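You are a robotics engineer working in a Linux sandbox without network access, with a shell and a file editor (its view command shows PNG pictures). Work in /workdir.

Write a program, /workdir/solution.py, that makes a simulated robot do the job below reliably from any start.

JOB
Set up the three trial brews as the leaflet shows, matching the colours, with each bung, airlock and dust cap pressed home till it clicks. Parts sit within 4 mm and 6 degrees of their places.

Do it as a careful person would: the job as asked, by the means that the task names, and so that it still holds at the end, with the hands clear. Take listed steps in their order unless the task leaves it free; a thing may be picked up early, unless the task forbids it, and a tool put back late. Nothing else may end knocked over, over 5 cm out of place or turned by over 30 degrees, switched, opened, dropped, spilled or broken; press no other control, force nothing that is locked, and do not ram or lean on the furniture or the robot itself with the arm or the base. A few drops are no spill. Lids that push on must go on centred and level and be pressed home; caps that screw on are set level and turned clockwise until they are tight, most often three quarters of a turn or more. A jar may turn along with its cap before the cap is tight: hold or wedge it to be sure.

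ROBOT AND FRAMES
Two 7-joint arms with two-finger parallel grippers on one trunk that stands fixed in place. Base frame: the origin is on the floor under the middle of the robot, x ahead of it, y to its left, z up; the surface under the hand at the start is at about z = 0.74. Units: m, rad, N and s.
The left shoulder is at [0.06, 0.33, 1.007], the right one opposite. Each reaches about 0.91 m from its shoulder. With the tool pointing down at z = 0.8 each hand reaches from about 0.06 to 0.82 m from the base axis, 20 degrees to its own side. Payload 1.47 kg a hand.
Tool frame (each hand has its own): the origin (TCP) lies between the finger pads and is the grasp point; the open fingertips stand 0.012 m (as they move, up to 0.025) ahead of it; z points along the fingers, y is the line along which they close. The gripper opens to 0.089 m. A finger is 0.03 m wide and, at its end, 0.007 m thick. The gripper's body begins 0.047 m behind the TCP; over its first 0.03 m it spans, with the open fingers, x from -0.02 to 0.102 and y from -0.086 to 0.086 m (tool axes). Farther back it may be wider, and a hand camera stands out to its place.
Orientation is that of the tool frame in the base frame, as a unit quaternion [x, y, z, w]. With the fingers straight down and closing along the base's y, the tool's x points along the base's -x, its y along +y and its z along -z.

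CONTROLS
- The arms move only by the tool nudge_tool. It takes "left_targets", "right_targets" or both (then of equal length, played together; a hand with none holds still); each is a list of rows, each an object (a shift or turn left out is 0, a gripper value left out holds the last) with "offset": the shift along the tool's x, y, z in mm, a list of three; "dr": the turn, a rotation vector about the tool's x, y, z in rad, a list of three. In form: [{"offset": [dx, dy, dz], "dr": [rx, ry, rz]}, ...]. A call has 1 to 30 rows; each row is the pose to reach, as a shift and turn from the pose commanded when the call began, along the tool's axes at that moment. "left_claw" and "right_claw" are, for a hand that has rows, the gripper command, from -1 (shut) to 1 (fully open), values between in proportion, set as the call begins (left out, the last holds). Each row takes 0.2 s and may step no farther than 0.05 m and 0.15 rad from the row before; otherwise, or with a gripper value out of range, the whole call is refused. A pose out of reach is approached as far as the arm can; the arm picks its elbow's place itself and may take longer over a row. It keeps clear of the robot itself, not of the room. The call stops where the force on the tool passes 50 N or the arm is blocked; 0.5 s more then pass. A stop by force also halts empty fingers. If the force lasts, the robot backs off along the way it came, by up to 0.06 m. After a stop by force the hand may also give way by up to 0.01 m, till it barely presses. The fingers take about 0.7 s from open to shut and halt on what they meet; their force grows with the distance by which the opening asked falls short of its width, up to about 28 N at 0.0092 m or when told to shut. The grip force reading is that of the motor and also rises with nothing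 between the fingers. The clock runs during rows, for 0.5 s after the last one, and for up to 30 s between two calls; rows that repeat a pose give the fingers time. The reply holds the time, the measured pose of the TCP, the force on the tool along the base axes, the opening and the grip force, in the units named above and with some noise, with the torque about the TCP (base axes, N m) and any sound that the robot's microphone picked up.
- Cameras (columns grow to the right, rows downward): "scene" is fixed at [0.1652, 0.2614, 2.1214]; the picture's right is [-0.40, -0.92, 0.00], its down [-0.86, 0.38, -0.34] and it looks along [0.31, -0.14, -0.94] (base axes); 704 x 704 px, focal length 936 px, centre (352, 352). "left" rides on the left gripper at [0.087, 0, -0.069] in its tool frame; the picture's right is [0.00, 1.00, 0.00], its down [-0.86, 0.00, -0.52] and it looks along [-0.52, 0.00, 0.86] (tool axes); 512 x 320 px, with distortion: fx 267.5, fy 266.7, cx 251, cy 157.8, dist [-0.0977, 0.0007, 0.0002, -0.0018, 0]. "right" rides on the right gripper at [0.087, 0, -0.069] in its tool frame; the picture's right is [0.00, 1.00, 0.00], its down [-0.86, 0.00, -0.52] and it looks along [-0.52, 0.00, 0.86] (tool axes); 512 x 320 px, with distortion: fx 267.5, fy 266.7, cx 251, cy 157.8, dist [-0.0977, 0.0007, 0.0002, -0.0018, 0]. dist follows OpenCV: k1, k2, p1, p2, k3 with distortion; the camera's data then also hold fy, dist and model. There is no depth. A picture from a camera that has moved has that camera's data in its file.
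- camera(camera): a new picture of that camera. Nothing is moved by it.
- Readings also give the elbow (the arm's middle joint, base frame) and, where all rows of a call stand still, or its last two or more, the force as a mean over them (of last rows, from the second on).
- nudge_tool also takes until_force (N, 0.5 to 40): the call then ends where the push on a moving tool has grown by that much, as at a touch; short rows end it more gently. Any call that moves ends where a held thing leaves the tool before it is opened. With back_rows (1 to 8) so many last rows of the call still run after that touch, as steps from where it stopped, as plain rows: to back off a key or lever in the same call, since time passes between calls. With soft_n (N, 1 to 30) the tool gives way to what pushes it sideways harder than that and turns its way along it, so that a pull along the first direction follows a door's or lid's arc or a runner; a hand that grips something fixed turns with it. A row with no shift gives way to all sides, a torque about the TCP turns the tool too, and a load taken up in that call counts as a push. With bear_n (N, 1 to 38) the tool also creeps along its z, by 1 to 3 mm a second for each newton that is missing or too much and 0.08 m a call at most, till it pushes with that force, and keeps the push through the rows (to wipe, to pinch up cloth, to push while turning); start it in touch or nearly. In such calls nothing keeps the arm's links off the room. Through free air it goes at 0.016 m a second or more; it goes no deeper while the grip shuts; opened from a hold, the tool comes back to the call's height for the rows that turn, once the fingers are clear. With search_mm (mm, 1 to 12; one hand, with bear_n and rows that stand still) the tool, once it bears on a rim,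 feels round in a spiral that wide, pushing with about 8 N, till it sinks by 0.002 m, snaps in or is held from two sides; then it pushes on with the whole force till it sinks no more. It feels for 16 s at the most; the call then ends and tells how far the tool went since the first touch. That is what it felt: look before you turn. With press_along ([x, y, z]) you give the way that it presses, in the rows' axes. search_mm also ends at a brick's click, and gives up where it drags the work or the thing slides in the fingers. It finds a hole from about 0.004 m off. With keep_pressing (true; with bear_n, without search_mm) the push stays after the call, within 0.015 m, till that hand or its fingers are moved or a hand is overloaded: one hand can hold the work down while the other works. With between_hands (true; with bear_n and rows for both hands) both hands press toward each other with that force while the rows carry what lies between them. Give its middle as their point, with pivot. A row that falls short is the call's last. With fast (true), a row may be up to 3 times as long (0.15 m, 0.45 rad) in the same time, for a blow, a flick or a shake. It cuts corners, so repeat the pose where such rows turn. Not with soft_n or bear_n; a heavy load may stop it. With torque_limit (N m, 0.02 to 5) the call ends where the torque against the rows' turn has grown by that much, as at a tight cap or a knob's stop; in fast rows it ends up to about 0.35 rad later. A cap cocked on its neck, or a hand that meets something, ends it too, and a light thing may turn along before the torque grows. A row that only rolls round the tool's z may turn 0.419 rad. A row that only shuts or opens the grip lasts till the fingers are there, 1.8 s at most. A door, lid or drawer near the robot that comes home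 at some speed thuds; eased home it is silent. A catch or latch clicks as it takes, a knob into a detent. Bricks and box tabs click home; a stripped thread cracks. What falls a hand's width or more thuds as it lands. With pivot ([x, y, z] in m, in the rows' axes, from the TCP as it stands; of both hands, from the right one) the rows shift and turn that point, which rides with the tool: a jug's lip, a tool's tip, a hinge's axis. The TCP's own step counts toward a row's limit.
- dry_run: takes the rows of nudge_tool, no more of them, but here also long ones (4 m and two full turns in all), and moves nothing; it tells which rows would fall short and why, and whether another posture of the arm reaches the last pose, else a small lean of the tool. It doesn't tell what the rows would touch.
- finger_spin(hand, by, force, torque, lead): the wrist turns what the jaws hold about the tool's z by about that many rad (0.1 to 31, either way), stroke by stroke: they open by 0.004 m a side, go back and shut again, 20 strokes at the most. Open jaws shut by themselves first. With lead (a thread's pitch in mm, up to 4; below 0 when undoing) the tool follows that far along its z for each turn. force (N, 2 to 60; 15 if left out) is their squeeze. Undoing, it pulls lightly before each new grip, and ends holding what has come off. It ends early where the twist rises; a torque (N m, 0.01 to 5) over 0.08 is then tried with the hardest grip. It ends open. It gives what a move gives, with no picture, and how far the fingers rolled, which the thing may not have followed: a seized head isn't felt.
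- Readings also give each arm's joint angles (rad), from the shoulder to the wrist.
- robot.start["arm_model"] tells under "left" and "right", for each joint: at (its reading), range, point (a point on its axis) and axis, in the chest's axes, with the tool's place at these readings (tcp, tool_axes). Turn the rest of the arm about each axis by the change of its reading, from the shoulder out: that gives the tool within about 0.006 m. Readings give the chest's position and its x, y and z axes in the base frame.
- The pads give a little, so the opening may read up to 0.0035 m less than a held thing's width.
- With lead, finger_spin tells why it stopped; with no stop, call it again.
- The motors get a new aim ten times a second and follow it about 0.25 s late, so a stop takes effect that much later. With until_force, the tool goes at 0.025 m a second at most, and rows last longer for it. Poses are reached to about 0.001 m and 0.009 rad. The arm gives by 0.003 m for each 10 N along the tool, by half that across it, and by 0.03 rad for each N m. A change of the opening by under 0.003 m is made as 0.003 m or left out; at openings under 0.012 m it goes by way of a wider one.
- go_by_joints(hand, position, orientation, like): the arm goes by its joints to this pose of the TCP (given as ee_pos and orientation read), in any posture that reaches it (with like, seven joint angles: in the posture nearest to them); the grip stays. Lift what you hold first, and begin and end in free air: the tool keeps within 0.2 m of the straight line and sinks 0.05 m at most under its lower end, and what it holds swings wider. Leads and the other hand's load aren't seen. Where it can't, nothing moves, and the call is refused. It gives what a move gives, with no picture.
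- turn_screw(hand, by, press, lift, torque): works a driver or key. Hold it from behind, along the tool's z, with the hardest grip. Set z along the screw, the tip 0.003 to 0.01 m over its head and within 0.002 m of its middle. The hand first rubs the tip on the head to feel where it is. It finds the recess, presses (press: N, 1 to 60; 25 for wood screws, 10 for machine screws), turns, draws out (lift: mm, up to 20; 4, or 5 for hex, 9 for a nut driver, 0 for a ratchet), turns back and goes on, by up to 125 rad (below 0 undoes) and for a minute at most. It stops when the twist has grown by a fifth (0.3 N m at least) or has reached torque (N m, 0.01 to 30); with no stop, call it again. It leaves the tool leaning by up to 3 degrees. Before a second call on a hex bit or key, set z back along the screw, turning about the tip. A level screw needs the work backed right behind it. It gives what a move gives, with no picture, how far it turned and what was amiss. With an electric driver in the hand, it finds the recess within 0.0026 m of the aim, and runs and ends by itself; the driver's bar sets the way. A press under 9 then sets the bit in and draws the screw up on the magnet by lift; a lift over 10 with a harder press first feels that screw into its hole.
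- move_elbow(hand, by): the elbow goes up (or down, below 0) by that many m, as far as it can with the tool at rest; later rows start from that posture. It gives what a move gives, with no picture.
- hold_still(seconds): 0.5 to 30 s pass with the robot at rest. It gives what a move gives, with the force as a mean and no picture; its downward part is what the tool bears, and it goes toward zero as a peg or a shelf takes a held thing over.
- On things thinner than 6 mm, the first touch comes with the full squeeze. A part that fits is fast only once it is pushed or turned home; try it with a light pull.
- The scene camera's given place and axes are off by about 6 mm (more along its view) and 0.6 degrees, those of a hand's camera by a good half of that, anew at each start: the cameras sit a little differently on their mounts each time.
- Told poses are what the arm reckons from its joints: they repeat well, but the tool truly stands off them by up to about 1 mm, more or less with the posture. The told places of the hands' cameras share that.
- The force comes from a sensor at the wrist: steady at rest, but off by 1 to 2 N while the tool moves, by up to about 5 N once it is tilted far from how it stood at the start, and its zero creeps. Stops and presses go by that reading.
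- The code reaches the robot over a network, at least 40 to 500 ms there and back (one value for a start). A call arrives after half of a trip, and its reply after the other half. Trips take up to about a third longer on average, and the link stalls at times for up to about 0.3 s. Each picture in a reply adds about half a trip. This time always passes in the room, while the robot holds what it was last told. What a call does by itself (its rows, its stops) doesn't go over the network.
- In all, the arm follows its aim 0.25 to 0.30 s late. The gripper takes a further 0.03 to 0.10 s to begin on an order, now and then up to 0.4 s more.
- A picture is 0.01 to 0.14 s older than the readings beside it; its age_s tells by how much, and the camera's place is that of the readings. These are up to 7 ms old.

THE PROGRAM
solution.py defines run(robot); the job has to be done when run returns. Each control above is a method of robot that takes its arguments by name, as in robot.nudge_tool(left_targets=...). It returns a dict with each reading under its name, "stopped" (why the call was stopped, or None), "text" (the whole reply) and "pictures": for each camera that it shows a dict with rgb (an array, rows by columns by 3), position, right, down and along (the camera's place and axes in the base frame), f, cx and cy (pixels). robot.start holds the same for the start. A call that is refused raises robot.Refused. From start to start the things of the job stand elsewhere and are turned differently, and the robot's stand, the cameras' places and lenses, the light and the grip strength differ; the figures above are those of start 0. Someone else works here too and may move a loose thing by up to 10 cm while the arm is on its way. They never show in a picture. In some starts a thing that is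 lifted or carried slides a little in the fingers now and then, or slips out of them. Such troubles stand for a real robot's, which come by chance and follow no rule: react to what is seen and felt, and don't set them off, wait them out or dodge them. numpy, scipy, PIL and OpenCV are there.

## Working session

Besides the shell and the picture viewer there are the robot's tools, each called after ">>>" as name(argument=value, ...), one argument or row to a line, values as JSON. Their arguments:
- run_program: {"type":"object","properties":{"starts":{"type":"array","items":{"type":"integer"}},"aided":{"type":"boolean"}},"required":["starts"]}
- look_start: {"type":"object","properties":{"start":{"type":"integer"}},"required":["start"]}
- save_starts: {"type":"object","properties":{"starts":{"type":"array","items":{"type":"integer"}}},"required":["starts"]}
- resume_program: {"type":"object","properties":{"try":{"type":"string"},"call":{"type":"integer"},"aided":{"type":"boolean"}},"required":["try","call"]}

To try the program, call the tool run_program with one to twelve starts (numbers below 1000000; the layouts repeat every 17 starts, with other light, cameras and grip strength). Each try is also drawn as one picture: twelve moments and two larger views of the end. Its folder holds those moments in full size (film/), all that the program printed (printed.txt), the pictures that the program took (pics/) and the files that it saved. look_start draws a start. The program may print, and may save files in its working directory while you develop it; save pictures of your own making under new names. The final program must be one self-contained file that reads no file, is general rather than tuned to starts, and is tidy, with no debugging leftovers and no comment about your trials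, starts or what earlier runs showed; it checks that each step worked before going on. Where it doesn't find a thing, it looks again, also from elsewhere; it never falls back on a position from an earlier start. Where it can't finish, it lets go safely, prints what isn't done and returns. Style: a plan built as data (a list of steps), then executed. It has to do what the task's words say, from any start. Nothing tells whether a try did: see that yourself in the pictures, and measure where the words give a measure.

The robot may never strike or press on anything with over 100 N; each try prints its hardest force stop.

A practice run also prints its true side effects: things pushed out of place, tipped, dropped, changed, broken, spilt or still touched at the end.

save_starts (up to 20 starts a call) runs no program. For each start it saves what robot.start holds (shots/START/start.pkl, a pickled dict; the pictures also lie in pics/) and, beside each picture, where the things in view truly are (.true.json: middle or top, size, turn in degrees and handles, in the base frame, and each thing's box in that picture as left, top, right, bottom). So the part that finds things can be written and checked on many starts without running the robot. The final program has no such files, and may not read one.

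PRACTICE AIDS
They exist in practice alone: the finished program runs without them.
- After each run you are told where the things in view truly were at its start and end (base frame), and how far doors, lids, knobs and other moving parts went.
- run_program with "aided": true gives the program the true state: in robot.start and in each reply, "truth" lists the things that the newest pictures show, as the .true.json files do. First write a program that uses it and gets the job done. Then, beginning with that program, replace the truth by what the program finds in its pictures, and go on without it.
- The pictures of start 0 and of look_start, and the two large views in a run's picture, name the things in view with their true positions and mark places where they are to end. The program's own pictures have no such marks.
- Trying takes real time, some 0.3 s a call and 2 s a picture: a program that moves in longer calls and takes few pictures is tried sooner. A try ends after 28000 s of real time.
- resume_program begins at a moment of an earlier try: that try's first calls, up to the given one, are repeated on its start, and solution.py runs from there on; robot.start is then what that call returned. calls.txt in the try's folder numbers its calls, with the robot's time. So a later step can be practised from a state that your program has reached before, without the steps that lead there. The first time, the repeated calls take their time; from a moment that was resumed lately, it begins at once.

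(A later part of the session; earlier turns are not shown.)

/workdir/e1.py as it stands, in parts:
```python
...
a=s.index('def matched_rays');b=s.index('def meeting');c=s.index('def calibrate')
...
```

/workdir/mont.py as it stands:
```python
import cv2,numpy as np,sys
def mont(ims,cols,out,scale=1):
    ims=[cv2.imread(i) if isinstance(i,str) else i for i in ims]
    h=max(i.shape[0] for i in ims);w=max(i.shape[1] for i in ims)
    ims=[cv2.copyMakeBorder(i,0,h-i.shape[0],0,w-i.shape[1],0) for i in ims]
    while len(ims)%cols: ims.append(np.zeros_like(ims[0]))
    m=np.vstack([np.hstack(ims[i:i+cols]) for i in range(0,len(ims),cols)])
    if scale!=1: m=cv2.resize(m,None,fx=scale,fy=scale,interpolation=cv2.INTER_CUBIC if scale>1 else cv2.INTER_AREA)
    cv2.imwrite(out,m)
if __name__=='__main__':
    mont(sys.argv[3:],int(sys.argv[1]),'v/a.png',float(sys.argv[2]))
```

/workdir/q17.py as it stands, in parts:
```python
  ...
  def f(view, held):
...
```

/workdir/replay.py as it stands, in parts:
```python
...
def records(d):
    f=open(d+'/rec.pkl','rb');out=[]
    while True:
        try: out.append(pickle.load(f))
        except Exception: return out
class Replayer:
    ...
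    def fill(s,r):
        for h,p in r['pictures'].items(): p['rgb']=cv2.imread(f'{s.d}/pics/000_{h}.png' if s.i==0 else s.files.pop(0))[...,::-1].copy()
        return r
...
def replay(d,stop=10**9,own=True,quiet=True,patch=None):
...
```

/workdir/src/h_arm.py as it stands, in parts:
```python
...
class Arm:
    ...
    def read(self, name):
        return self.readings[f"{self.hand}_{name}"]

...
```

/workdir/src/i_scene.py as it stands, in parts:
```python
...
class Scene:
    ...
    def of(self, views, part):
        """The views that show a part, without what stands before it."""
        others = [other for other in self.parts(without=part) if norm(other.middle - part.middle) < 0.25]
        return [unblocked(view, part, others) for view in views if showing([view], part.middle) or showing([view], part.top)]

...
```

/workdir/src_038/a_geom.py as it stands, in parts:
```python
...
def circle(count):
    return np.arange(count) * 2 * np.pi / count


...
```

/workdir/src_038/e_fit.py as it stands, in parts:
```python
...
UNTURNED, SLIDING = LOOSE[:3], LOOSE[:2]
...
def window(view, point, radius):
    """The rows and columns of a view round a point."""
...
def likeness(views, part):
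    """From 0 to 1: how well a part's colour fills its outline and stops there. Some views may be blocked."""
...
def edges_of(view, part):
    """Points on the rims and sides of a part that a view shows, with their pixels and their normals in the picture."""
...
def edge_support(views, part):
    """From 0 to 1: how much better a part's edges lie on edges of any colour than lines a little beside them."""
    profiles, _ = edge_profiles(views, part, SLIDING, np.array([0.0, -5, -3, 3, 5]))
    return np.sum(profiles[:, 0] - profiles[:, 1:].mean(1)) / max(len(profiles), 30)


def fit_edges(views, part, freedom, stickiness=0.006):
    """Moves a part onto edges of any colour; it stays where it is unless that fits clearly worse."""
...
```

```bash
cd /workdir && cat src/b_kinds.py src/d_view.py
```

```text
# ----------------------------------------------------------------------------------------------
# The things of the job. Round parts are stacks of cylinders (from, to, radius) above their foot.
# ----------------------------------------------------------------------------------------------
COLOURS = ("red", "yellow", "blue")
HANDS = ("left", "right")
TABLE, BOARD_TOP, WELL_FLOOR, HOLDER_TOP = 0.74, 0.75, 0.754, 0.78
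WELLS = np.array([[-0.09, 0, 0], [0, 0, 0], [0.09, 0, 0]])          # on the holder's top
DOT_OFFSET = np.array([0.033, -0.0363, 0])                          # from a well to its coloured dot


@dataclass(frozen=True)
class Kind:
    name: str
    painted: tuple          # what shows in colour
    solid: tuple            # the outer shape
    rims: tuple = ()        # circles (height, radius) that show as edges
    walls: tuple = ()       # cylinders whose sides show as edges
    grips: tuple = ()       # cylinders that the jaws may close on, each with its use
    rests: tuple = ()       # the leans at which it can be put down
    sinks: float = 0.0      # how deep its foot goes into what is below
    liquid: bool = False

    @property
    def height(self):
        return self.solid[-1][1]

    @property
    def radius(self):
        return max(radius for _, _, radius in self.solid)

    @property
    def size(self):
        """The radius of a ball round it."""
        return np.hypot(self.height / 2, self.radius)


FOR_ALL, FOR_UPRIGHT, FOR_SHIFTING = range(3)                       # the uses of a grip

BOTTLE = Kind("bottle",
              painted=((0.0045, 0.088, 0.0258), (0.04, 0.0798, 0.029), (0.088, 0.094, 0.024)),
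              solid=((0.0, 0.094, 0.029), (0.094, 0.102, 0.025), (0.102, 0.109, 0.019), (0.109, 0.135, 0.0158)),
              rims=((0.004, 0.0245), (0.04, 0.029), (0.0798, 0.029), (0.094, 0.024), (0.135, 0.0155)),
              walls=((0.0045, 0.04, 0.026), (0.04, 0.0798, 0.0288), (0.112, 0.128, 0.0142)),
              grips=((0.04, 0.08, 0.029, FOR_ALL), (0.116, 0.135, 0.0158, FOR_UPRIGHT)),
              rests=(0, np.pi / 2), sinks=HOLDER_TOP - WELL_FLOOR, liquid=True)
BUNG = Kind("bung",
            painted=((0.0, 0.003, 0.009), (0.003, 0.014, 0.0101), (0.014, 0.028, 0.015)),
            solid=((0.0, 0.014, 0.0105), (0.014, 0.028, 0.015)),
            rims=((0.0, 0.009), (0.014, 0.015), (0.028, 0.015), (0.0278, 0.0042)),
            walls=((0.003, 0.014, 0.01), (0.014, 0.028, 0.015)),
            grips=((0.014, 0.028, 0.015, FOR_ALL), (0.001, 0.014, 0.0105, FOR_SHIFTING)),
            rests=(0, np.pi / 2), sinks=0.014)
AIRLOCK = Kind("airlock",
               painted=((0.0, 0.046, 0.0037), (0.0203, 0.0305, 0.0146), (0.045, 0.0632, 0.0076)),
               solid=((0.0, 0.020, 0.004), (0.020, 0.072, 0.015)),
               rims=((0.0, 0.0032), (0.0203, 0.0146), (0.0305, 0.0146), (0.0632, 0.0076), (0.072, 0.0148)),
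               walls=((0.0, 0.02, 0.0037), (0.020, 0.072, 0.0148), (0.045, 0.0632, 0.0077)),
               grips=((0.024, 0.072, 0.015, FOR_ALL), (0.0, 0.018, 0.004, FOR_SHIFTING)),
               rests=(np.pi / 2,), sinks=0.02)
CAP = Kind("dust cap",
           painted=((0.0, 0.013, 0.018),),
           solid=((0.0, 0.013, 0.018),),
           rims=((0.0, 0.0178), (0.013, 0.017), (0.012, 0.018)),
           walls=((0.0, 0.013, 0.018),),
           grips=((0.0, 0.013, 0.018, FOR_ALL),),
           rests=(0, np.pi / 2), sinks=0.007)
DOT = Kind("dot", painted=((0.0, 0.0004, 0.0083),), solid=((0.0, 0.0004, 0.0083),))
KINDS = (BOTTLE, BUNG, AIRLOCK, CAP)


def stacked(lower, upper):
    """The shape of one part seated on another."""
    rise = lower.height - upper.sinks

    def joined(name):
        return getattr(lower, name) + tuple((*(end + rise for end in ends), radius)
                                            for *ends, radius in getattr(upper, name))
    return Kind("brew", joined("painted"), joined("solid"), joined("rims"), joined("walls"), liquid=True)


IN_WELL = replace(BOTTLE, name="brew", painted=((BOTTLE.sinks, *BOTTLE.painted[0][1:]),) + BOTTLE.painted[1:],
                  rims=BOTTLE.rims[1:], walls=BOTTLE.walls[1:])
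BREW_WITH = dict(zip(KINDS, itertools.accumulate((IN_WELL,) + KINDS[1:], stacked)))
BELOW = dict(zip(KINDS, (Kind("holder", (), ((0.0, 0.04, 0.06),)), *BREW_WITH.values())))


def distance_to(cylinders, along, across):
    """How far points lie outside a stack of cylinders (below 0: inside)."""
    nearest = np.inf
    for low, high, radius in cylinders:
        beyond, beside = np.abs(along - (low + high) / 2) - (high - low) / 2, across - radius
        outside = np.hypot(np.maximum(beyond, 0), np.maximum(beside, 0))
        nearest = np.minimum(nearest, outside + np.minimum(np.maximum(beyond, beside), 0))
    return nearest


@dataclass(eq=False)
class Part:
    kind: Kind
    colour: str
    middle: np.ndarray
    axis: np.ndarray        # from the foot to the top

    @classmethod
    def standing(cls, kind, colour, foot, axis=UP):
        return cls(kind, colour, foot + axis * kind.height / 2, axis)

    @property
    def foot(self):
        return self.middle - self.axis * self.kind.height / 2

    @property
    def top(self):
        return self.middle + self.axis * self.kind.height / 2

    @property
    def frame(self):
        return pose(frame_along(self.axis), self.foot)

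    @property
    def lean(self):
        return angle_between(self.axis, UP)

    @property
    def lowest(self):
        return min(self.foot[2] + end * self.axis[2] - radius * np.sin(self.lean)
                   for *ends, radius in self.kind.solid for end in ends)

    @property
    def highest(self):
        return max(self.foot[2] + end * self.axis[2] + radius * np.sin(self.lean)
                   for *ends, radius in self.kind.solid for end in ends)

    @property
    def shade(self):
        """The name of the colour map in which it shows."""
        return f"{self.colour} {self.kind.name}" if self.kind.liquid else self.colour

    def moved(self, frame):
        return Part(self.kind, self.colour, apply(frame, self.middle), frame[:3, :3] @ self.axis)

    def balls(self):
        """Balls along its axis that roughly fill it."""
        steps = [(height, radius) for low, high, radius in self.kind.solid
                 for height in np.linspace(low, high, 2 + int((high - low) / radius))]
        heights, radii = np.array(steps).T
        return self.foot + heights[:, None] * self.axis, radii

    def hull(self):
        """Points round its sides."""
        middles, radii = self.balls()
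        return (middles + radii[:, None] * (heading(circle(3)) @ self.frame[:3, :3].T)[np.arange(len(radii)) % 3])

    def bounds(self):
        ends = np.array([self.foot, self.top])
        return ends.min(0) - self.kind.radius, ends.max(0) + self.kind.radius

    def distance(self, points):
        along = (points - self.foot) @ self.axis
        return distance_to(self.kind.solid, along, norm(points - self.foot - along[..., None] * self.axis))

    def __str__(self):
        return f"{self.colour} {self.kind.name}"


@dataclass(eq=False)
class Box:
    frame: np.ndarray       # at its middle
    half: np.ndarray

    @classmethod
    def between(cls, low, high, frame=np.eye(4)):
        low, high = np.array(low, float), np.array(high, float)
        return cls(frame @ pose(position=(low + high) / 2), (high - low) / 2)

    def bounds(self):
        reach = np.abs(self.frame[:3, :3]) @ self.half
        return self.frame[:3, 3] - reach, self.frame[:3, 3] + reach

    def distance(self, points):
        beyond = np.abs((points - self.frame[:3, 3]) @ self.frame[:3, :3]) - self.half
        return norm(np.maximum(beyond, 0)) + np.minimum(beyond.max(-1), 0)


@dataclass(eq=False)
class Balls:
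    middles: np.ndarray
    radii: np.ndarray

    def bounds(self):
        return (self.middles - self.radii[:, None]).min(0), (self.middles + self.radii[:, None]).max(0)

    def distance(self, points):
        return (cdist(points, self.middles) - self.radii).min(1)


@dataclass(eq=False)
class Holder:
    frame: np.ndarray       # at the middle of its top
    colours: tuple          # of its wells

    def well(self, colour):
        """The middle of a well's mouth."""
        return apply(self.frame, WELLS[self.colours.index(colour)])

    def dot(self, colour):
        return Part(DOT, colour, self.well(colour) + self.frame[:3, :3] @ DOT_OFFSET, UP)

    def content(self, shape, colour):
        return Part.standing(shape, colour, self.well(colour) - BOTTLE.sinks * UP)

    def box(self):
        return Box.between((-0.14, -0.05, TABLE - HOLDER_TOP), (0.14, 0.05, 0), self.frame)


def clearance(things, points, radii=0.0, enough=0.06):
    """For each row of balls: how far they all stay from the things, up to a distance that is enough."""
    flat, radii = points.reshape(-1, 3), np.broadcast_to(radii, points.shape[:-1]).ravel()
    least, reach = np.full(len(flat), enough), radii + enough
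    below, above = (flat - reach[:, None]).T.copy(), (flat + reach[:, None]).T.copy()
    for thing in things:
        low, high = thing.bounds()
        near = np.flatnonzero((below[2] < high[2]) & (below[1] < high[1]) & (above[1] > low[1])
                              & (below[0] < high[0]) & (above[0] > low[0]))
        if len(near):
            least[near] = np.minimum(least[near], thing.distance(flat[near]) - radii[near])
    return least.reshape(points.shape[:-1]).min(-1)


# ----------------------------------------------------------------------------------------------
# Hand cameras
# ----------------------------------------------------------------------------------------------
RAY_NOISE = 0.0011                                                  # rad, of a feature in a picture


class Camera:
    """The lens of a hand camera, and how far it truly sits from its told place."""

    def __init__(self, picture, tool):
        self.focal = np.array([picture["f"], picture.get("fy", picture["f"])])
        self.middle = np.array([picture["cx"], picture["cy"]])
        self.dist = np.array(picture.get("dist", np.zeros(5)), float)
        self.shape = picture["rgb"].shape[:2]
        self.on_tool = np.linalg.inv(tool) @ self.told(picture)
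        self.error = np.zeros(6)
        self.table_colour = np.array([125.0, 133.0, 100.0])
        self.sights = self.sight(np.indices(self.shape)[::-1].reshape(2, -1).T).reshape(*self.shape, 3)

    @staticmethod
    def told(picture):
        axes = np.array([picture["right"], picture["down"], picture["along"]]).T
        return pose(Rotation.from_matrix(axes).as_matrix(), picture["position"])

    def correction(self):
        return pose(turn(self.error[3:]), self.error[:3])

    def sight(self, pixels):
        """The directions of pixels, in the camera's frame."""
        matrix = np.array([[self.focal[0], 0, self.middle[0]], [0, self.focal[1], self.middle[1]], [0, 0, 1]])
        flat = cv2.undistortPointsIter(np.array(pixels, float).reshape(-1, 1, 2), matrix, self.dist, None, None,
                                       (cv2.TERM_CRITERIA_COUNT, 20, 0))[:, 0]
        return unit(np.c_[flat, np.ones(len(flat))])

    def pixels(self, points):
        """The pixels of points in the camera's frame; far off the picture where they are out of view."""
        depth = np.maximum(points[..., 2], 1e-6)
        x, y = points[..., 0] / depth, points[..., 1] / depth
        r2 = np.minimum(x * x + y * y, 2.2)
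        k1, k2, p1, p2, k3 = self.dist
        radial = 1 + r2 * (k1 + r2 * (k2 + r2 * k3))
        x, y = np.clip(x, -3, 3), np.clip(y, -3, 3)
        bent = np.stack([x * radial + 2 * p1 * x * y + p2 * (r2 + 2 * x * x),
                         y * radial + p1 * (r2 + 2 * y * y) + 2 * p2 * x * y], -1)
        return bent * self.focal + self.middle


def sample(image, pixels):
    """Interpolated values of a picture; zero outside it."""
    flat = pixels.reshape(-1, 2).astype(np.float32)
    rows = np.vstack([flat, np.zeros((-len(flat) % 1024, 2), np.float32)]).reshape(-1, 1024, 2)
    if not len(flat):
        return np.zeros(pixels.shape[:-1] + image.shape[2:], np.float32)
    values = cv2.remap(image, rows, None, cv2.INTER_LINEAR).reshape(-1, *image.shape[2:])
    return values[:len(flat)].reshape(pixels.shape[:-1] + image.shape[2:])


def fingertip(gap):
    """How far the fingertips stand ahead of the TCP at an opening."""
    return np.sqrt(0.055 ** 2 - (gap / 2 - 0.009) ** 2) - 0.0299


def finger_boxes(gap):
    """Both fingers as boxes (low corner, high corner) in the tool frame: ends, shanks and links."""
    tip, face = fingertip(gap), gap / 2
    one = [((-0.016, face, tip - 0.007), (0.016, face + 0.007, tip)),
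           ((-0.015, face, tip - 0.042), (0.015, face + 0.013, tip - 0.008)),
           ((-0.015, face, tip - 0.060), (0.015, face + 0.026, tip - 0.042)),
           ((-0.009, face + 0.015, tip - 0.085), (0.009, face + 0.043, tip - 0.056))]
    return one + [((a[0], -b[1], a[2]), (b[0], -a[1], b[2])) for a, b in one]


class View:
    """One picture of a hand camera."""

    def __init__(self, camera, picture, tool, gap):
        self.camera, self.gap, self.raw = camera, gap, picture["rgb"]
        self.told = Camera.told(picture)
        self.on_tool = np.linalg.inv(tool) @ self.told
        self.settle()

    def settle(self):
        """Takes up the camera's correction, and marks what the fingers leave open to view."""
        self.frame, self.tool = self.told @ self.camera.correction(), self.told @ np.linalg.inv(self.camera.on_tool)
        self.eye = self.frame[:3, 3]
        hidden = np.zeros(self.camera.shape, np.uint8)
        for low, high in finger_boxes(self.gap):
            if high[2] > -0.04:
                corners = grid(*zip(np.maximum(low, [-1, -1, -0.05]), high))
                outline = cv2.convexHull(self.project(apply(self.tool, corners)).round().astype(np.int32))
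                cv2.fillConvexPoly(hidden, outline, 1)
        self.open = 1 - cv2.dilate(hidden, np.ones((7, 7), np.uint8)).astype(np.float32)

    def paint(self):
        """Makes maps of the colours that matter and of the edges, with the light's cast and brightness taken out."""
        rgb = cv2.GaussianBlur(self.raw.astype(np.float32), (0, 0), 0.6)
        rgb *= np.array([0.9, 1.0, 0.72], np.float32) / self.camera.table_colour.astype(np.float32)
        light = rgb.sum(2)
        r, g, b = np.moveaxis((rgb + 0.02) / (light[..., None] + 0.06), 2, 0)
        lit = ramp(light, 0.3, 0.55)
        maps = {"red": ramp(r - 2 * g + b, 0.07, 0.21) * lit,
                "yellow": ramp(g - b, 0.16, 0.27) * ramp(r - g, -0.04, 0.04) * lit,
                "blue": ramp(b - r, -0.06, 0.16) * ramp(light, 0.2, 0.4),
                "glass": ramp(g - r, 0.045, 0.085) * ramp(b - g, 0.0, -0.03),
                "green": ramp(r - 2 * g + b, -0.09, -0.12) * ramp(r - g, 0.01, -0.01) * lit,
                "white": ramp(r - 2 * g + b, -0.115, -0.085) * ramp(np.abs(r - g - 0.01), 0.05, 0.035)
                * ramp(light, 1.2, 1.8)}
        brown = ramp(r - g, 0.04, 0.09) * ramp(g - b, 0.02, 0.05) * (1 - maps["red"]) * (1 - maps["yellow"])
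        maps["wood"] = brown * ramp(light, 1.5, 2.0) * ramp(g - b, 0.08, 0.11)
        maps["dark wood"] = brown - maps["wood"]
        plum = np.maximum(ramp(g - b - 0.55 * (r - g), 0.025, 0.0), 0.6 * ramp(g - b, 0.12, 0.09) * ramp(light, 1.4, 1.1))
        maps["red bottle"] = ramp(r - g, 0.17, 0.29) * ramp(light, 0.7, 1.0) * ramp(g - b, 0.01, 0.04)
        maps["yellow bottle"] = maps["yellow"]
        maps["blue bottle"] = np.maximum(maps["blue"], plum * ramp(r - g, 0.0, 0.04) * ramp(light, 1.7, 1.3) * lit)
        maps.update({f"{colour} brew": np.maximum(maps[colour], maps[f"{colour} bottle"]) for colour in COLOURS})
        self.maps = {name: (255 * values).astype(np.uint8) for name, values in maps.items()}
        down, right = np.gradient(np.log(cv2.GaussianBlur(rgb, (0, 0), 0.5) + 0.15), axis=(0, 1))
        tensor = np.stack([(right * right).sum(2), (right * down).sum(2), (down * down).sum(2)], -1)
        strength = np.sqrt(tensor[..., 0] + tensor[..., 2])[..., None] + 1e-6
        self.edges = (10000 * tensor / (strength * (strength + 0.08))).astype(np.int16)     # xx, xy, yy

    def map(self, name):
        return self.maps[name] / np.float32(255)

    def project(self, points):
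        return self.camera.pixels((points - self.eye) @ self.frame[:3, :3])

    def rays(self, pixels):
        return self.camera.sight(pixels) @ self.frame[:3, :3].T


def meeting(frame_one, one, frame_two, two):
    """Where pairs of rays meet, and by what angle they miss each other."""
    one, two = one @ frame_one[:3, :3].T, two @ frame_two[:3, :3].T
    base = frame_two[:3, 3] - frame_one[:3, 3]
    across = np.cross(one, two)
    reach = np.sum(np.cross(base, two) * across, 1) / np.maximum(np.sum(across * across, 1), 1e-9)
    miss = across @ base / np.sqrt(norm(np.cross(base, one)) ** 2 + norm(np.cross(base, two)) ** 2)
    return frame_one[:3, 3] + one * reach[:, None], miss


@dataclass(eq=False)
class Features:
    """What is kept of a view to calibrate its camera."""
    camera: Camera
    told: np.ndarray
    sights: np.ndarray
    described: np.ndarray

    @classmethod
    def of(cls, view):
        grey = cv2.cvtColor(view.raw, cv2.COLOR_RGB2GRAY)
        grey = cv2.convertScaleAbs(cv2.GaussianBlur(grey, (0, 0), 0.5), alpha=120 / max(np.median(grey), 20))
        clear = cv2.erode(view.open.astype(np.uint8), np.ones((21, 21), np.uint8))
        keys, described = cv2.SIFT_create(900, contrastThreshold=0.012).detectAndCompute(grey, clear)
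        if len(keys) > 1:
            return cls(view.camera, view.told, view.camera.sight(cv2.KeyPoint_convert(keys) - 0.25), np.uint8(described))

    def shared(self, other):
        """The sights in each of two views of the features that both show."""
        found = cv2.BFMatcher().knnMatch(np.float32(self.described), np.float32(other.described), k=2)
        good = np.array([(a.queryIdx, a.trainIdx) for a, b in found if a.distance < 0.78 * b.distance], int).reshape(-1, 2)
        one, two = self.sights[good[:, 0]], other.sights[good[:, 1]]
        points, miss = meeting(self.told, one, other.told, two)
        near = (np.abs(miss) < 0.04) & (points[:, 2] > 0.6) & (points[:, 2] < 1.05) & (norm(points[:, :2]) < 1.3)
        return one[near], two[near]


class Calibration:
    """Finds how the cameras truly sit on their mounts; the better, the more views it is given."""

    ENOUGH = 40                                                     # views of one camera

    def __init__(self, cameras):
        self.cameras, self.features, self.pairs = cameras, [], []
        self.errors = np.zeros(6 * len(cameras))                    # of each camera, then of each view

    def add(self, view):
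        new = sum(old.camera is view.camera for old in self.features) < self.ENOUGH and Features.of(view)
        if new:
            for index, old in enumerate(self.features):
                if 0.03 < norm(old.told[:3, 3] - new.told[:3, 3]) < 0.6:
                    one, two = old.shared(new)
                    self.pairs += [(index, len(self.features), one, two)] * (len(one) >= 4)
            self.features.append(new)

    def solve(self):
        count, known = len(self.features), len(self.errors)
        owners = np.eye(len(self.cameras))[[self.cameras.index(own.camera) for own in self.features]]
        spread = np.kron(np.c_[owners, np.eye(count)], np.eye(6))
        doubt = np.r_[np.tile([0.004] * 3 + [0.006] * 3, len(self.cameras)), np.tile([0.0004] * 3 + [0.0008] * 3, count)]
        errors, probes = np.r_[self.errors, np.zeros(len(doubt) - known)], np.vstack([np.zeros(6), 1e-6 * np.eye(6)])
        for scale in (20, 8, 4) * (not errors.any()) + (2, 1.5, 1.5) * (len(errors) > known):
            frames = [own.told @ pose(turn(error[3:] + probes[:, 3:]), error[:3] + probes[:, :3])
                      for own, error in zip(self.features, (spread @ errors).reshape(-1, 6))]
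            normal, pull = np.zeros((len(spread), len(spread))), np.zeros(len(spread))
            for i, j, one, two in self.pairs:
                _, miss = meeting(frames[i][0], one, frames[j][0], two)
                slopes = np.array([meeting(frame, one, frames[j][0], two)[1] for frame in frames[i][1:]]
                                  + [meeting(frames[i][0], one, frame, two)[1] for frame in frames[j][1:]])
                slopes, miss = (slopes - miss) / 1e-6 / RAY_NOISE, miss / RAY_NOISE
                weight = 1 / (1 + (miss / scale) ** 2) ** 2
                own = np.r_[6 * i:6 * i + 6, 6 * j:6 * j + 6]
                normal[np.ix_(own, own)] += (slopes * weight) @ slopes.T
                pull[own] += slopes @ (weight * miss)
            errors -= np.linalg.solve(spread.T @ normal @ spread + np.diag(doubt ** -2.0),
                                      spread.T @ pull + errors / doubt ** 2)
        self.errors = errors
        for camera, error in zip(self.cameras, errors.reshape(-1, 6)):
            camera.error = error


def tune(views):
    """Takes from the first views each camera's told place on its tool, and how it shows the table's colour."""
    for camera in {view.camera for view in views}:
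        own = [view for view in views if view.camera is camera]
        mounts = np.array([view.on_tool for view in own])
        camera.on_tool = pose(Rotation.from_matrix(mounts[:, :3, :3]).mean().as_matrix(), mounts[:, :3, 3].mean(0))
        pixels = np.concatenate([view.raw[view.open > 0][::7] for view in own]).astype(float)
        red, green, blue = pixels.T
        camera.table_colour = np.median(pixels[(green > 0.95 * red) & (green > 1.15 * blue) & (green > 60)], 0)
    for view in views:
        view.settle()
        view.paint()
```

```bash
cd /workdir && cat src/g_parts.py && cat > q36.py <<'EOF'
exec(open('replay.py').read())
d='runs/047_start210'
import re
# pictures: resumed runs number their files differently
files=sorted(glob.glob(d+'/pics/*.png'),key=lambda f:int(f.split('/')[-1].split('_')[0]))
print(len(files),files[:20])
rec=records(d);print(len(rec),[ (r[0],list(r[2]['pictures'])) for r in rec[:3]], sum(r[0]=='camera' for r in rec))
EOF
python3 q36.py
```

```text
# ----------------------------------------------------------------------------------------------
# Finding the parts
# ----------------------------------------------------------------------------------------------
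FLOOR = (TABLE + BOARD_TOP) / 2
CREDIBLE, ABSENT = 0.7, 0.42                                        # credibilities at which a part is there, and is not


def sightings(views, shade, cells, taken, count):
    """Points above some cells of the floor plan at which the views agree on a colour."""
    big = shade.endswith("bottle")
    points = cells[:, :, None] + np.array((0.77, 0.785, 0.8, 0.815) if big else (0.752, 0.762, 0.775, 0.79, 0.805))[:, None] * UP
    agreed = votes(views, shade, points, min(len(views), 3) - 0.5) ** 2
    agreed *= clearance(taken, points[..., None, :], enough=0.01) > 0.005
    agreed = ndimage.gaussian_filter(agreed, np.array((1, 1, 0)) * (0.015 if big else 0.005) / CELL)
    found = []
    for index in peaks(agreed, (5, 5, 5), 3 * count, 0.08):
        around = tuple(slice(max(i - 2, 0), i + 3) for i in index)
        point = np.average(points[around].reshape(-1, 3), 0, agreed[around].ravel() ** 4)
        if len(found) < count and all(norm(point - other) > (0.05 if big else 0.018) for other in found):
            found.append(point)
    return found


@lru_cache
def resting(kind):
    """The ways a part can rest on a floor: its axes, its middles and points in its coloured bulk."""
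    axes = [UP, -UP]
    for lean in np.radians((12, 25, 45, 60, 70, 80, 90, 112, 135)):
        axes += list(heading(circle(max(6, round(24 * np.sin(lean))))) * np.sin(lean) + UP * np.cos(lean))
    parts = [Part(kind, "", np.zeros(3), axis) for axis in axes if axis[2] > -0.01 or kind != CAP]
    parts = [replace(part, middle=-part.lowest * UP) for part in parts]
    cloud = np.random.default_rng(0).uniform((-1, -1, 0), 1, (2000, 3)) * (kind.radius, kind.radius, kind.height)
    cloud = cloud[distance_to(kind.painted, cloud[:, 2], norm(cloud[:, :2])) < 0][:60]
    return (np.array([part.axis for part in parts]), np.array([part.middle for part in parts]),
            np.array([apply(part.frame, cloud) for part in parts]))


def guesses(views, kind, colour, point, fixtures, floor=FLOOR, count=4):
    """The likeliest poses of a part that rests on a floor and whose colour shows at a point."""
    shade, (axes, middles, bulk) = Part(kind, colour, point, UP).shade, resting(kind)
    base, step = np.r_[point[:2], floor], kind.radius / 6
    reach = round(0.7 * kind.size / step)
    shifts = grid(np.arange(-reach, reach + 1), np.arange(-reach, reach + 1), [0])
    cells = np.round(bulk / step).astype(int)
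    low, high = cells.min((0, 1)) - shifts[-1], cells.max((0, 1)) + shifts[-1]
    agreed = votes(views, shade, base + step * grid(*map(np.arange, low, high + 1)), 2) ** 2
    size = high - low + 1
    strides = np.array([size[1] * size[2], size[2], 1])
    filled = np.array([agreed[(shifts @ strides)[:, None] + own].mean(1) for own in (cells - low) @ strides])
    weights = np.exp(40 * (filled - filled.max(1, keepdims=True)))
    middles = base + middles + step * weights @ shifts / weights.sum(1, keepdims=True)
    scores = np.zeros(len(axes))
    for view in views:
        where = window(view, point, 1.5 * kind.size)
        stride = max(1, round((where[1].stop - where[1].start) / 36))
        where = tuple(slice(span.start, span.stop, stride) for span in where)
        seen = view.open[where] > 0
        rays = view.camera.sights[where][seen] @ view.frame[:3, :3].T
        inside = ramp(outline_distance(view.eye, rays, middles - axes * kind.height / 2, axes, kind.painted), 0.002, -0.002)
        scores += inside @ (view.maps[shade][where][seen] / 255 - 0.3) * (stride * norm(point - view.eye)) ** 2
    chosen, free = [], clearance(fixtures, bulk + (middles - resting(kind)[1])[:, None], enough=0.01) > -0.008
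    for index in np.argsort(-scores):
        if len(chosen) < count and free[index] and all(axes[index] @ axes[other] < 0.8 for other in chosen):
            chosen.append(index)
    return [Part(kind, colour, middles[i], axes[i]) for i in chosen]


def neck_shown(views, bottle):
    """How clearly the glass of a bottle's neck shows where it should be."""
    points = apply(bottle.frame, grid((-0.007, 0.007), (-0.007, 0.007), (0.112, 0.12, 0.128)))
    return votes(views, "glass", points).mean()


def credibility(views, part):
    """How well the pictures bear out a part's pose."""
    return likeness(views, part) + 2 * edge_support(views, part) + (0.2 * neck_shown(views, part) if part.kind == BOTTLE else 0)


def faced(views, cap):
    """A cap, turned over if its top shows the edges of a hollow or its foot shows none."""
    face, verdict = (heading(circle(16))[:, None] * np.arange(0.003, 0.013, 0.0015)[:, None]).reshape(-1, 3), 0
    for view in views:
        facing = unit(view.eye - cap.middle) @ cap.axis
        pixels = view.project(apply(cap.frame, face + (facing > 0) * CAP.height * UP))
        if abs(facing) > 0.4 and sample(view.open, pixels).min() > 0.9:
            grain, edges = np.percentile(sample(view.edges, pixels)[:, ::2].sum(1) / 10000, (25, 85))
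            verdict += np.sign(facing) * (edges - grain - 0.22) / norm(view.eye - cap.middle) ** 2
    return replace(cap, axis=-cap.axis) if verdict > 0 else cap


def settled(views, part):
    """A part fitted to the pictures from a rough pose; straight, if that fits nearly as well."""
    if part.kind == BOTTLE:
        part = fit_edges(views, part, 0.4 * LOOSE)
    else:
        part = fit_edges(views, fit_outline(views, part), np.diag([0.002] * 3 + [0.05 + 0.25 * (part.kind == CAP)] * 3))
    if min(part.lean, np.pi - part.lean) < np.radians(12):
        straight = fit_edges(views, replace(part, axis=UP * np.sign(part.axis[2])), 0.1 * UNTURNED)
        if credibility(views, straight) > credibility(views, part) - 0.05:
            sag = min((TABLE - straight.lowest, BOARD_TOP - straight.lowest), key=abs)
            return replace(straight, middle=straight.middle + sag * (abs(sag) < 0.004) * UP)
    return part


def overlap(one, other):
    middles, _ = one.balls()
    return other.distance(middles).min() < 0


def alike(one, other, within=0.008):
    return norm(one.middle - other.middle) < within and one.axis @ other.axis > 0.85


def candidates(views, kind, colour, points, fixtures):
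    """Fits of a part at some points, each with its score. The last of the fixtures is the holder."""
    tried, found = [], []
    for point, floor in itertools.product(points, (FLOOR, HOLDER_TOP)):
        near = showing(views, point)
        if len(near) < 2 or floor > FLOOR and fixtures[-1].distance(np.r_[point[:2], floor]) > 0.001:
            continue
        rough = [(likeness(near, guess), guess) for guess in guesses(near, kind, colour, point, fixtures, floor)]
        for score, guess in rough:
            if score > max(0.2, 0.6 * max(score for score, _ in rough)) and not any(alike(guess, other) for other in tried):
                part = settled(near, guess)
                tried += [guess, part]
                sunk = 0.003 - clearance(fixtures, part.balls()[0][None], enough=0.01)[0]
                found.append((credibility(near, part) - 30 * max(abs(part.lowest - floor) - 0.008, sunk, 0), part))
    return sorted(found, key=lambda fit: -fit[0])[:8]


def find_parts(views, kinds, colour, points, fixtures):
    """The parts of one colour that best explain some points."""
    options = [[fit for fit in candidates(views, kind, colour, points, fixtures) if fit[0] > CREDIBLE] + [(0.0, None)]
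               for kind in kinds]

    def worth(choice):
        parts = [part for _, part in choice if part]
        apart = not any(overlap(one, other) for one, other in itertools.permutations(parts, 2))
        return sum((score - 0.5) ** 2 for score, part in choice if part) if apart else -1
    return [part for _, part in max(itertools.product(*options), key=worth) if part]


130 ['runs/047_start210/pics/360_left.png', 'runs/047_start210/pics/361_right.png', 'runs/047_start210/pics/372_right.png', 'runs/047_start210/pics/381_right.png', 'runs/047_start210/pics/388_right.png', 'runs/047_start210/pics/394_right.png', 'runs/047_start210/pics/403_right.png', 'runs/047_start210/pics/416_left.png', 'runs/047_start210/pics/423_left.png', 'runs/047_start210/pics/431_left.png', 'runs/047_start210/pics/437_left.png', 'runs/047_start210/pics/445_left.png', 'runs/047_start210/pics/450_left.png', 'runs/047_start210/pics/454_left.png', 'runs/047_start210/pics/460_left.png', 'runs/047_start210/pics/466_left.png', 'runs/047_start210/pics/471_left.png', 'runs/047_start210/pics/478_left.png', 'runs/047_start210/pics/491_right.png', 'runs/047_start210/pics/496_right.png']
927 [('start', ['left', 'right']), ('nudge_tool', []), ('go_by_joints', [])] 128
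```

```bash
cd /workdir && cat > q36.py <<'EOF'
exec(open('replay.py').read())
d='runs/047_start210'
def init(s,d,stop):
    s.d,s.stop,s.n,s.i=d,stop,0,1;s.rec=records(d)
    s.files=sorted(glob.glob(d+'/pics/*.png'),key=lambda f:int(f.split('/')[-1].split('_')[0]))
    s.start=s.fill(s.rec[0][2]);s.i=0
Replayer.__init__=init
KEEP=[]
def patch():
    G=globals();G['run']=G['dev_run']
    inner=Scene.fit_brew
    def fb(s,views,brew):
        KEEP.append((s,views,brew));return inner(s,views,brew)
    Scene.fit_brew=fb
job=replay(d,112,patch=patch,quiet=False)
ims=[]
for s,views,brew in KEEP[::2]:
    near=s.of(views,brew)
    rocking = np.c_[np.eye(3)[:2] * brew.kind.height / 2, np.eye(3)[:2]]
    print(brew.middle,len(near))
    for lean in (0.02,0.08):
        f=fit_edges(near, brew, np.vstack([0.1 * SLIDING, 0.02 * UNTURNED[2:], lean * rocking]))
        print(f.middle,np.degrees(f.lean),likeness(near,f),edge_support(near,f),[round(likeness([v],f),2) for v in near],[round(edge_support([v],f),2) for v in near])
    for v in near:
        w=window(v,brew.middle,0.09)
        im=v.raw[...,::-1].copy();e=im.copy()
        for p in edges_of(v,f)[1].round().astype(int): cv2.circle(e,tuple(p.tolist()),0,(0,255,0))
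        m=cv2.cvtColor(np.uint8(v.maps[brew.shade]*v.open),cv2.COLOR_GRAY2BGR)
        ims.append(np.vstack([cv2.resize(x[w],(230,230)) for x in (e,m)]))
mont(ims,6,'v/a.png',1)
EOF
python3 q36.py
```

```text
   0   477 survey 
  81   566  = solve 12 views [[-0.9, 1.7, -0.7, -2.7, 4.0, -3.6], [1.0, 2.4, -3.0, 0.5, 8.8, -2.1]]
  81   566 = survey missing [] cam [[-0.9, 1.7, -0.7, -2.7, 4.0, -3.6], [1.0, 2.4, -3.0, 0.5, 8.8, -2.1]]
  81   566 press blue bung
  81   566  = reach_top ['l fam(0.0,) c0.1(h0.0) lean0 az0 op22', 'l fam(0.262,) c0.9(h0.8) lean15 az15 op22', 'l fam(0.524,) c1.5(h1.3) lean30 az0 op22']
  95   603  = fit_brew NOT SEEN
  95   603  = fit_brew NOT SEEN
 112   621  = fit_brew NOT SEEN
 112   621  = fit_brew NOT SEEN
 112   621  TROUBLE in examine : the place of the blue bung is not seen
Setback in trying to seat the blue bung: the place of the blue bung is not seen
 112   621 recover 
 112   621 survey 
[0.632 0.169 0.822] 3
[0.632 0.169 0.822] 0.09050306841085372 0.004620223454969977 0.0021576309 [np.float64(0.0), np.float64(0.01), np.float64(0.0)] [np.float32(0.01), np.float32(0.0), np.float32(-0.0)]
[0.63  0.167 0.822] 2.357109621234974 0.007217676076969046 0.014541146 [np.float64(0.0), np.float64(0.02), np.float64(0.0)] [np.float32(0.02), np.float32(0.01), np.float32(0.01)]
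[0.631 0.17  0.822] 3
[0.631 0.17  0.822] 0.06528941721878305 0.00036623202322780604 0.010874665 [np.float64(0.0), 0.0, np.float64(0.0)] [np.float32(0.01), np.float32(0.02), np.float32(0.0)]
[0.631 0.17  0.821] 0.4493826436084898 0.0004029340050304993 0.010352631 [np.float64(0.0), 0.0, np.float64(0.0)] [np.float32(0.02), np.float32(0.02), np.float32(0.0)]
```

View /workdir/v/a.png

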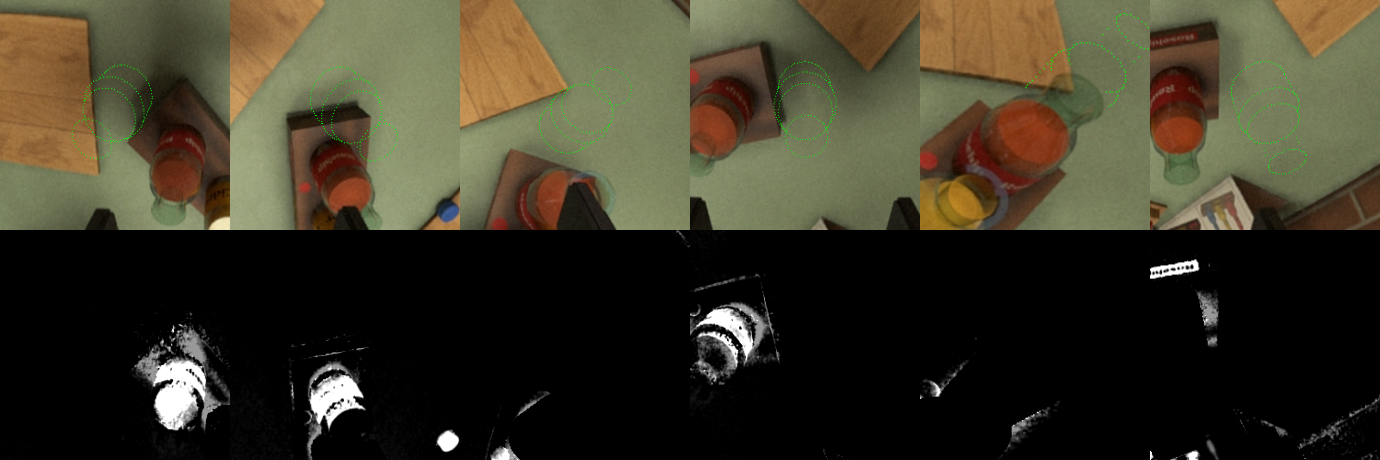

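```bash
cd /workdir && cat src/f_find.py
```

```text
# ----------------------------------------------------------------------------------------------
# Finding things on the table
# ----------------------------------------------------------------------------------------------
CELL = 0.005
FLOOR_PLAN = np.stack(np.meshgrid(np.arange(0.15, 1.2, CELL), np.arange(-0.95, 0.85, CELL), [0.0], indexing="ij"), -1)[:, :, 0]
LEAFLET_SHEET = pose(turn((0, -np.radians(60), 0)), (0.081, 0, 0.132))     # from the middle of its foot


def seen_at(views, name, points):
    """For each view and point: the value of a map there, and whether the point is in sight."""
    pixels = [view.project(points) for view in views]
    return (np.array([sample(view.map(name), at) for view, at in zip(views, pixels)]),
            np.array([sample(view.open, at) for view, at in zip(views, pixels)]) > 0.9)


def showing(views, point, most=6):
    """The nearest views that have a point in sight."""
    found = [view for view in views if sample(view.open, view.project(point)[None])[0] > 0.9]
    return sorted(found, key=lambda view: norm(view.eye - point))[:most]


def votes(views, name, points, least=1):
    """How well the views agree that a map's colour is at some points; at least so many have to see them."""
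    values, seen = seen_at(views, name, points)
    return np.sum(values * seen, 0) / np.maximum(seen.sum(0), least)


def peaks(values, width, count, least):
    """The indices of the highest local peaks."""
    found = np.argwhere((values == ndimage.maximum_filter(values, width)) & (values > least))
    return [tuple(index) for index in sorted(found, key=lambda index: -values[tuple(index)])[:count]]


def border(length, width):
    """Points along the edge of a rectangle."""
    steps = np.linspace(-0.5, 0.5, 16)
    return np.vstack([grid(steps, (-0.5, 0.5), [0]), grid((-0.5, 0.5), steps, [0])]) * (length, width, 0)


def find_sheet(views, name, size, face, spots):
    """The (x, y, yaw) of a rectangle of some colour, near the best of some spots, and how clearly it shows."""
    def contrast(tried, band):
        inside, outside = (votes(views, name, apply(level(tried) @ face, border(*(np.array(size) + 2 * by))), 2)
                           for by in (-band, band))
        return inside.mean(1) - outside.mean(1)

    spot, step = spots[contrast(spots, 0.02).argmax()], 0.016
    while step > 0.0004:
        near = spot + step * grid((0, -1, 1), (0, -1, 1), (0, -7, 7))
        best = contrast(near, max(step, 0.003)).argmax()
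        spot, step = near[best], step if best else step / 2
    return spot, contrast(spot[None], 0.008)[0]


def find_flat(views, name, sizes, height, within, count):
    """Flat rectangles of some colour, the clearest first, each as (spot, size, clearness)."""
    shown = ndimage.gaussian_filter(votes(views, name, FLOOR_PLAN + height * UP, 2) * within, 0.05 / CELL)
    found = []
    for index in peaks(shown, int(0.15 / CELL), count, 0.15):
        spots = FLOOR_PLAN[index] + grid((-0.02, 0, 0.02), (-0.02, 0, 0.02), circle(24)[:12])
        tried = [(*find_sheet(views, name, size, pose(position=height * UP), spots), size) for size in sizes]
        found.append(max(tried, key=lambda sheet: sheet[1]))
    return [(spot, size, score) for spot, score, size in sorted(found, key=lambda sheet: -sheet[1])]


def find_table(views):
    """The cells of the floor plan that the table covers."""
    green = ndimage.binary_opening(votes(views, "green", FLOOR_PLAN + TABLE * UP, 2) > 0.7, np.ones((7, 7)))
    labels, _ = ndimage.label(green)
    if not labels.any():
        raise Trouble("the table is not in sight")
    cells = FLOOR_PLAN[labels == np.bincount(labels[green]).argmax()]
    low, high = np.percentile(cells, [0.3, 99.7], axis=0)
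    return np.all((FLOOR_PLAN >= low) & (FLOOR_PLAN <= high), -1)


def find_leaflet(views):
    spots = grid(np.arange(0.55, 1.05, 0.02), np.arange(-0.6, 0.5, 0.03), [0])
    spot, score = find_sheet(views, "white", (0.305, 0.42), shifted(LEAFLET_SHEET, TABLE * UP), spots)
    sheet = level(spot, TABLE) @ LEAFLET_SHEET
    return [Box.between((-0.156, -0.212, -0.2), (0.156, 0.212, 0), sheet)] if score > 0.15 else []


def find_boards(views, table):
    """The boards, and the rack: its dark side shows along one edge of one of them."""
    boards, racks = [], []
    for spot, size, score in find_flat(views, "wood", ((0.22, 0.22), (0.22, 0.2), (0.2, 0.22)), BOARD_TOP, table, 2):
        if score < 0.3:
            continue
        boards.append(Box.between((-size[0] / 2, -size[1] / 2, 0), (size[0] / 2, size[1] / 2, 0.01), level(spot, TABLE)))
        for frame in level(spot + circle(4)[:, None] * UP, TABLE) if size[0] == size[1] else ():
            side, top = (votes(views, "wood", apply(frame, grid(np.linspace(-0.09, 0.09, 19), [y], [z]))).mean()
                         for y, z in ((0.055, 0.016), (0.075, 0.032)))
            racks.append((top - side, Box.between((-0.1, 0.055, 0), (0.1, 0.095, 0.032), frame)))
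    return boards + [rack for _, rack in sorted(racks, key=lambda rack: -rack[0])[:1]]


def find_cloth(views, table, known):
    """Boxes round whatever else covers much of the table, such as a cloth."""
    cells = FLOOR_PLAN + 0.76 * UP
    green, seen = seen_at(views, "green", cells)
    covered = table & (np.sum(green * seen, 0) < 0.2 * seen.sum(0)) & (clearance(known, cells[:, :, None]) > 0.03)
    labels, _ = ndimage.label(covered)
    found = []
    for label in np.unique(labels[ndimage.binary_erosion(covered, np.ones((17, 17)))]):
        middle, size, angle = cv2.minAreaRect(np.float32(cells[labels == label][:, :2]))
        if max(size) < 0.4:
            found.append(Box(level((*middle, np.radians(angle)), TABLE), np.r_[np.array(size) / 2, 0.06]))
    return found


def masked(view, parts):
    """A copy of a view without what some parts cover."""
    view = copy.copy(view)
    view.open = view.open.copy()
    for part in parts:
        where, distance = drawn(view, part, part.kind.solid)
        view.open[where] *= distance > 0.002
    return view


def unblocked(view, part, others):
    """A copy of a view without those of some other parts that stand before a part."""
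    return masked(view, [other for other in others
                         if norm((other.middle - view.eye)[:2]) < norm((part.middle - view.eye)[:2])])


def align_holder(views, holder, filled, steep=0.45):
    """The holder moved onto its dots and onto the bottles in its filled wells.

    None unless two of these are seen steeply enough from above."""
    bottles = [holder.content(IN_WELL, colour) for colour in filled]
    normal, pull, count = np.diag([0.01, 0.01, 0.0003]), np.zeros(3), 0
    for expected in [holder.dot(colour) for colour in COLOURS] + bottles:
        near = [unblocked(view, expected, bottles) for view in showing(views, expected.middle)]
        near = [view for view in near if unit(view.eye - expected.middle)[2] > steep and likeness([view], expected) > 0.15]
        mark = fit_outline(near, expected, SLIDING)
        if likeness(near, mark) > 0.55:
            arm, weight = expected.middle - holder.frame[:3, 3], 1 if mark.kind == DOT else 0.02
            slopes = np.array([[1, 0, -arm[1]], [0, 1, arm[0]]])
            normal, pull = normal + weight * slopes.T @ slopes, pull + weight * slopes.T @ (mark.middle - expected.middle)[:2]
            count += 1
    change = level(np.linalg.solve(normal, pull))
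    frame = pose(change[:3, :3] @ holder.frame[:3, :3], holder.frame[:3, 3] + change[:3, 3])
    return Holder(frame, holder.colours) if count >= 2 else None


def find_holder(views, table, known, filled):
    """The holder, with the colours of its wells as its dots show them. One that is known is sought round its last place."""
    def scores(spots):
        frames = level(spots, HOLDER_TOP)
        inside, outside = (votes(views, "dark wood", apply(frames, border(0.28 + by, 0.1 + by)[::2]), 2).mean(1)
                           for by in (-0.02, 0.02))
        dots, labels = (apply(frames, WELLS + offset)[:, :, None] + radius * heading(circle(4))
                        for offset, radius in ((DOT_OFFSET, 0.005), (0.035 * UP, 0.02)))
        shown = {colour: votes(views, colour, dots, 2).mean(2) for colour in COLOURS}
        for colour in filled:
            shown[colour] += votes(views, f"{colour} brew", labels, 2).mean(2)
        return np.array([inside - outside + sum(shown[colour][:, i] for i, colour in enumerate(order)) for order in orders])

    if known:
        shifts, orders = np.arange(-0.14, 0.15, 0.02), [known.colours]
        spots = np.r_[known.frame[:2, 3], np.arctan2(*known.frame[1::-1, 0])] + grid(shifts, shifts, np.arange(-0.9, 1, 0.15))
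        spots = spots[np.argsort(-scores(spots)[0])[:6]]
    else:
        orders = list(itertools.permutations(COLOURS))
        spots = [spot + flip * UP for spot, _, _ in find_flat(views, "dark wood", ((0.28, 0.1),), HOLDER_TOP, table, 3)
                 for flip in (0, np.pi)]
    if not len(spots):
        return None
    shifts = np.arange(-0.016, 0.017, 0.004)
    spots = np.concatenate([spot + grid(shifts, shifts, np.arange(-0.08, 0.09, 0.04)) for spot in spots])
    order, best = divmod(scores(spots).argmax(), len(spots))
    return align_holder(views, Holder(level(spots[best], HOLDER_TOP), orders[order]), filled)
```

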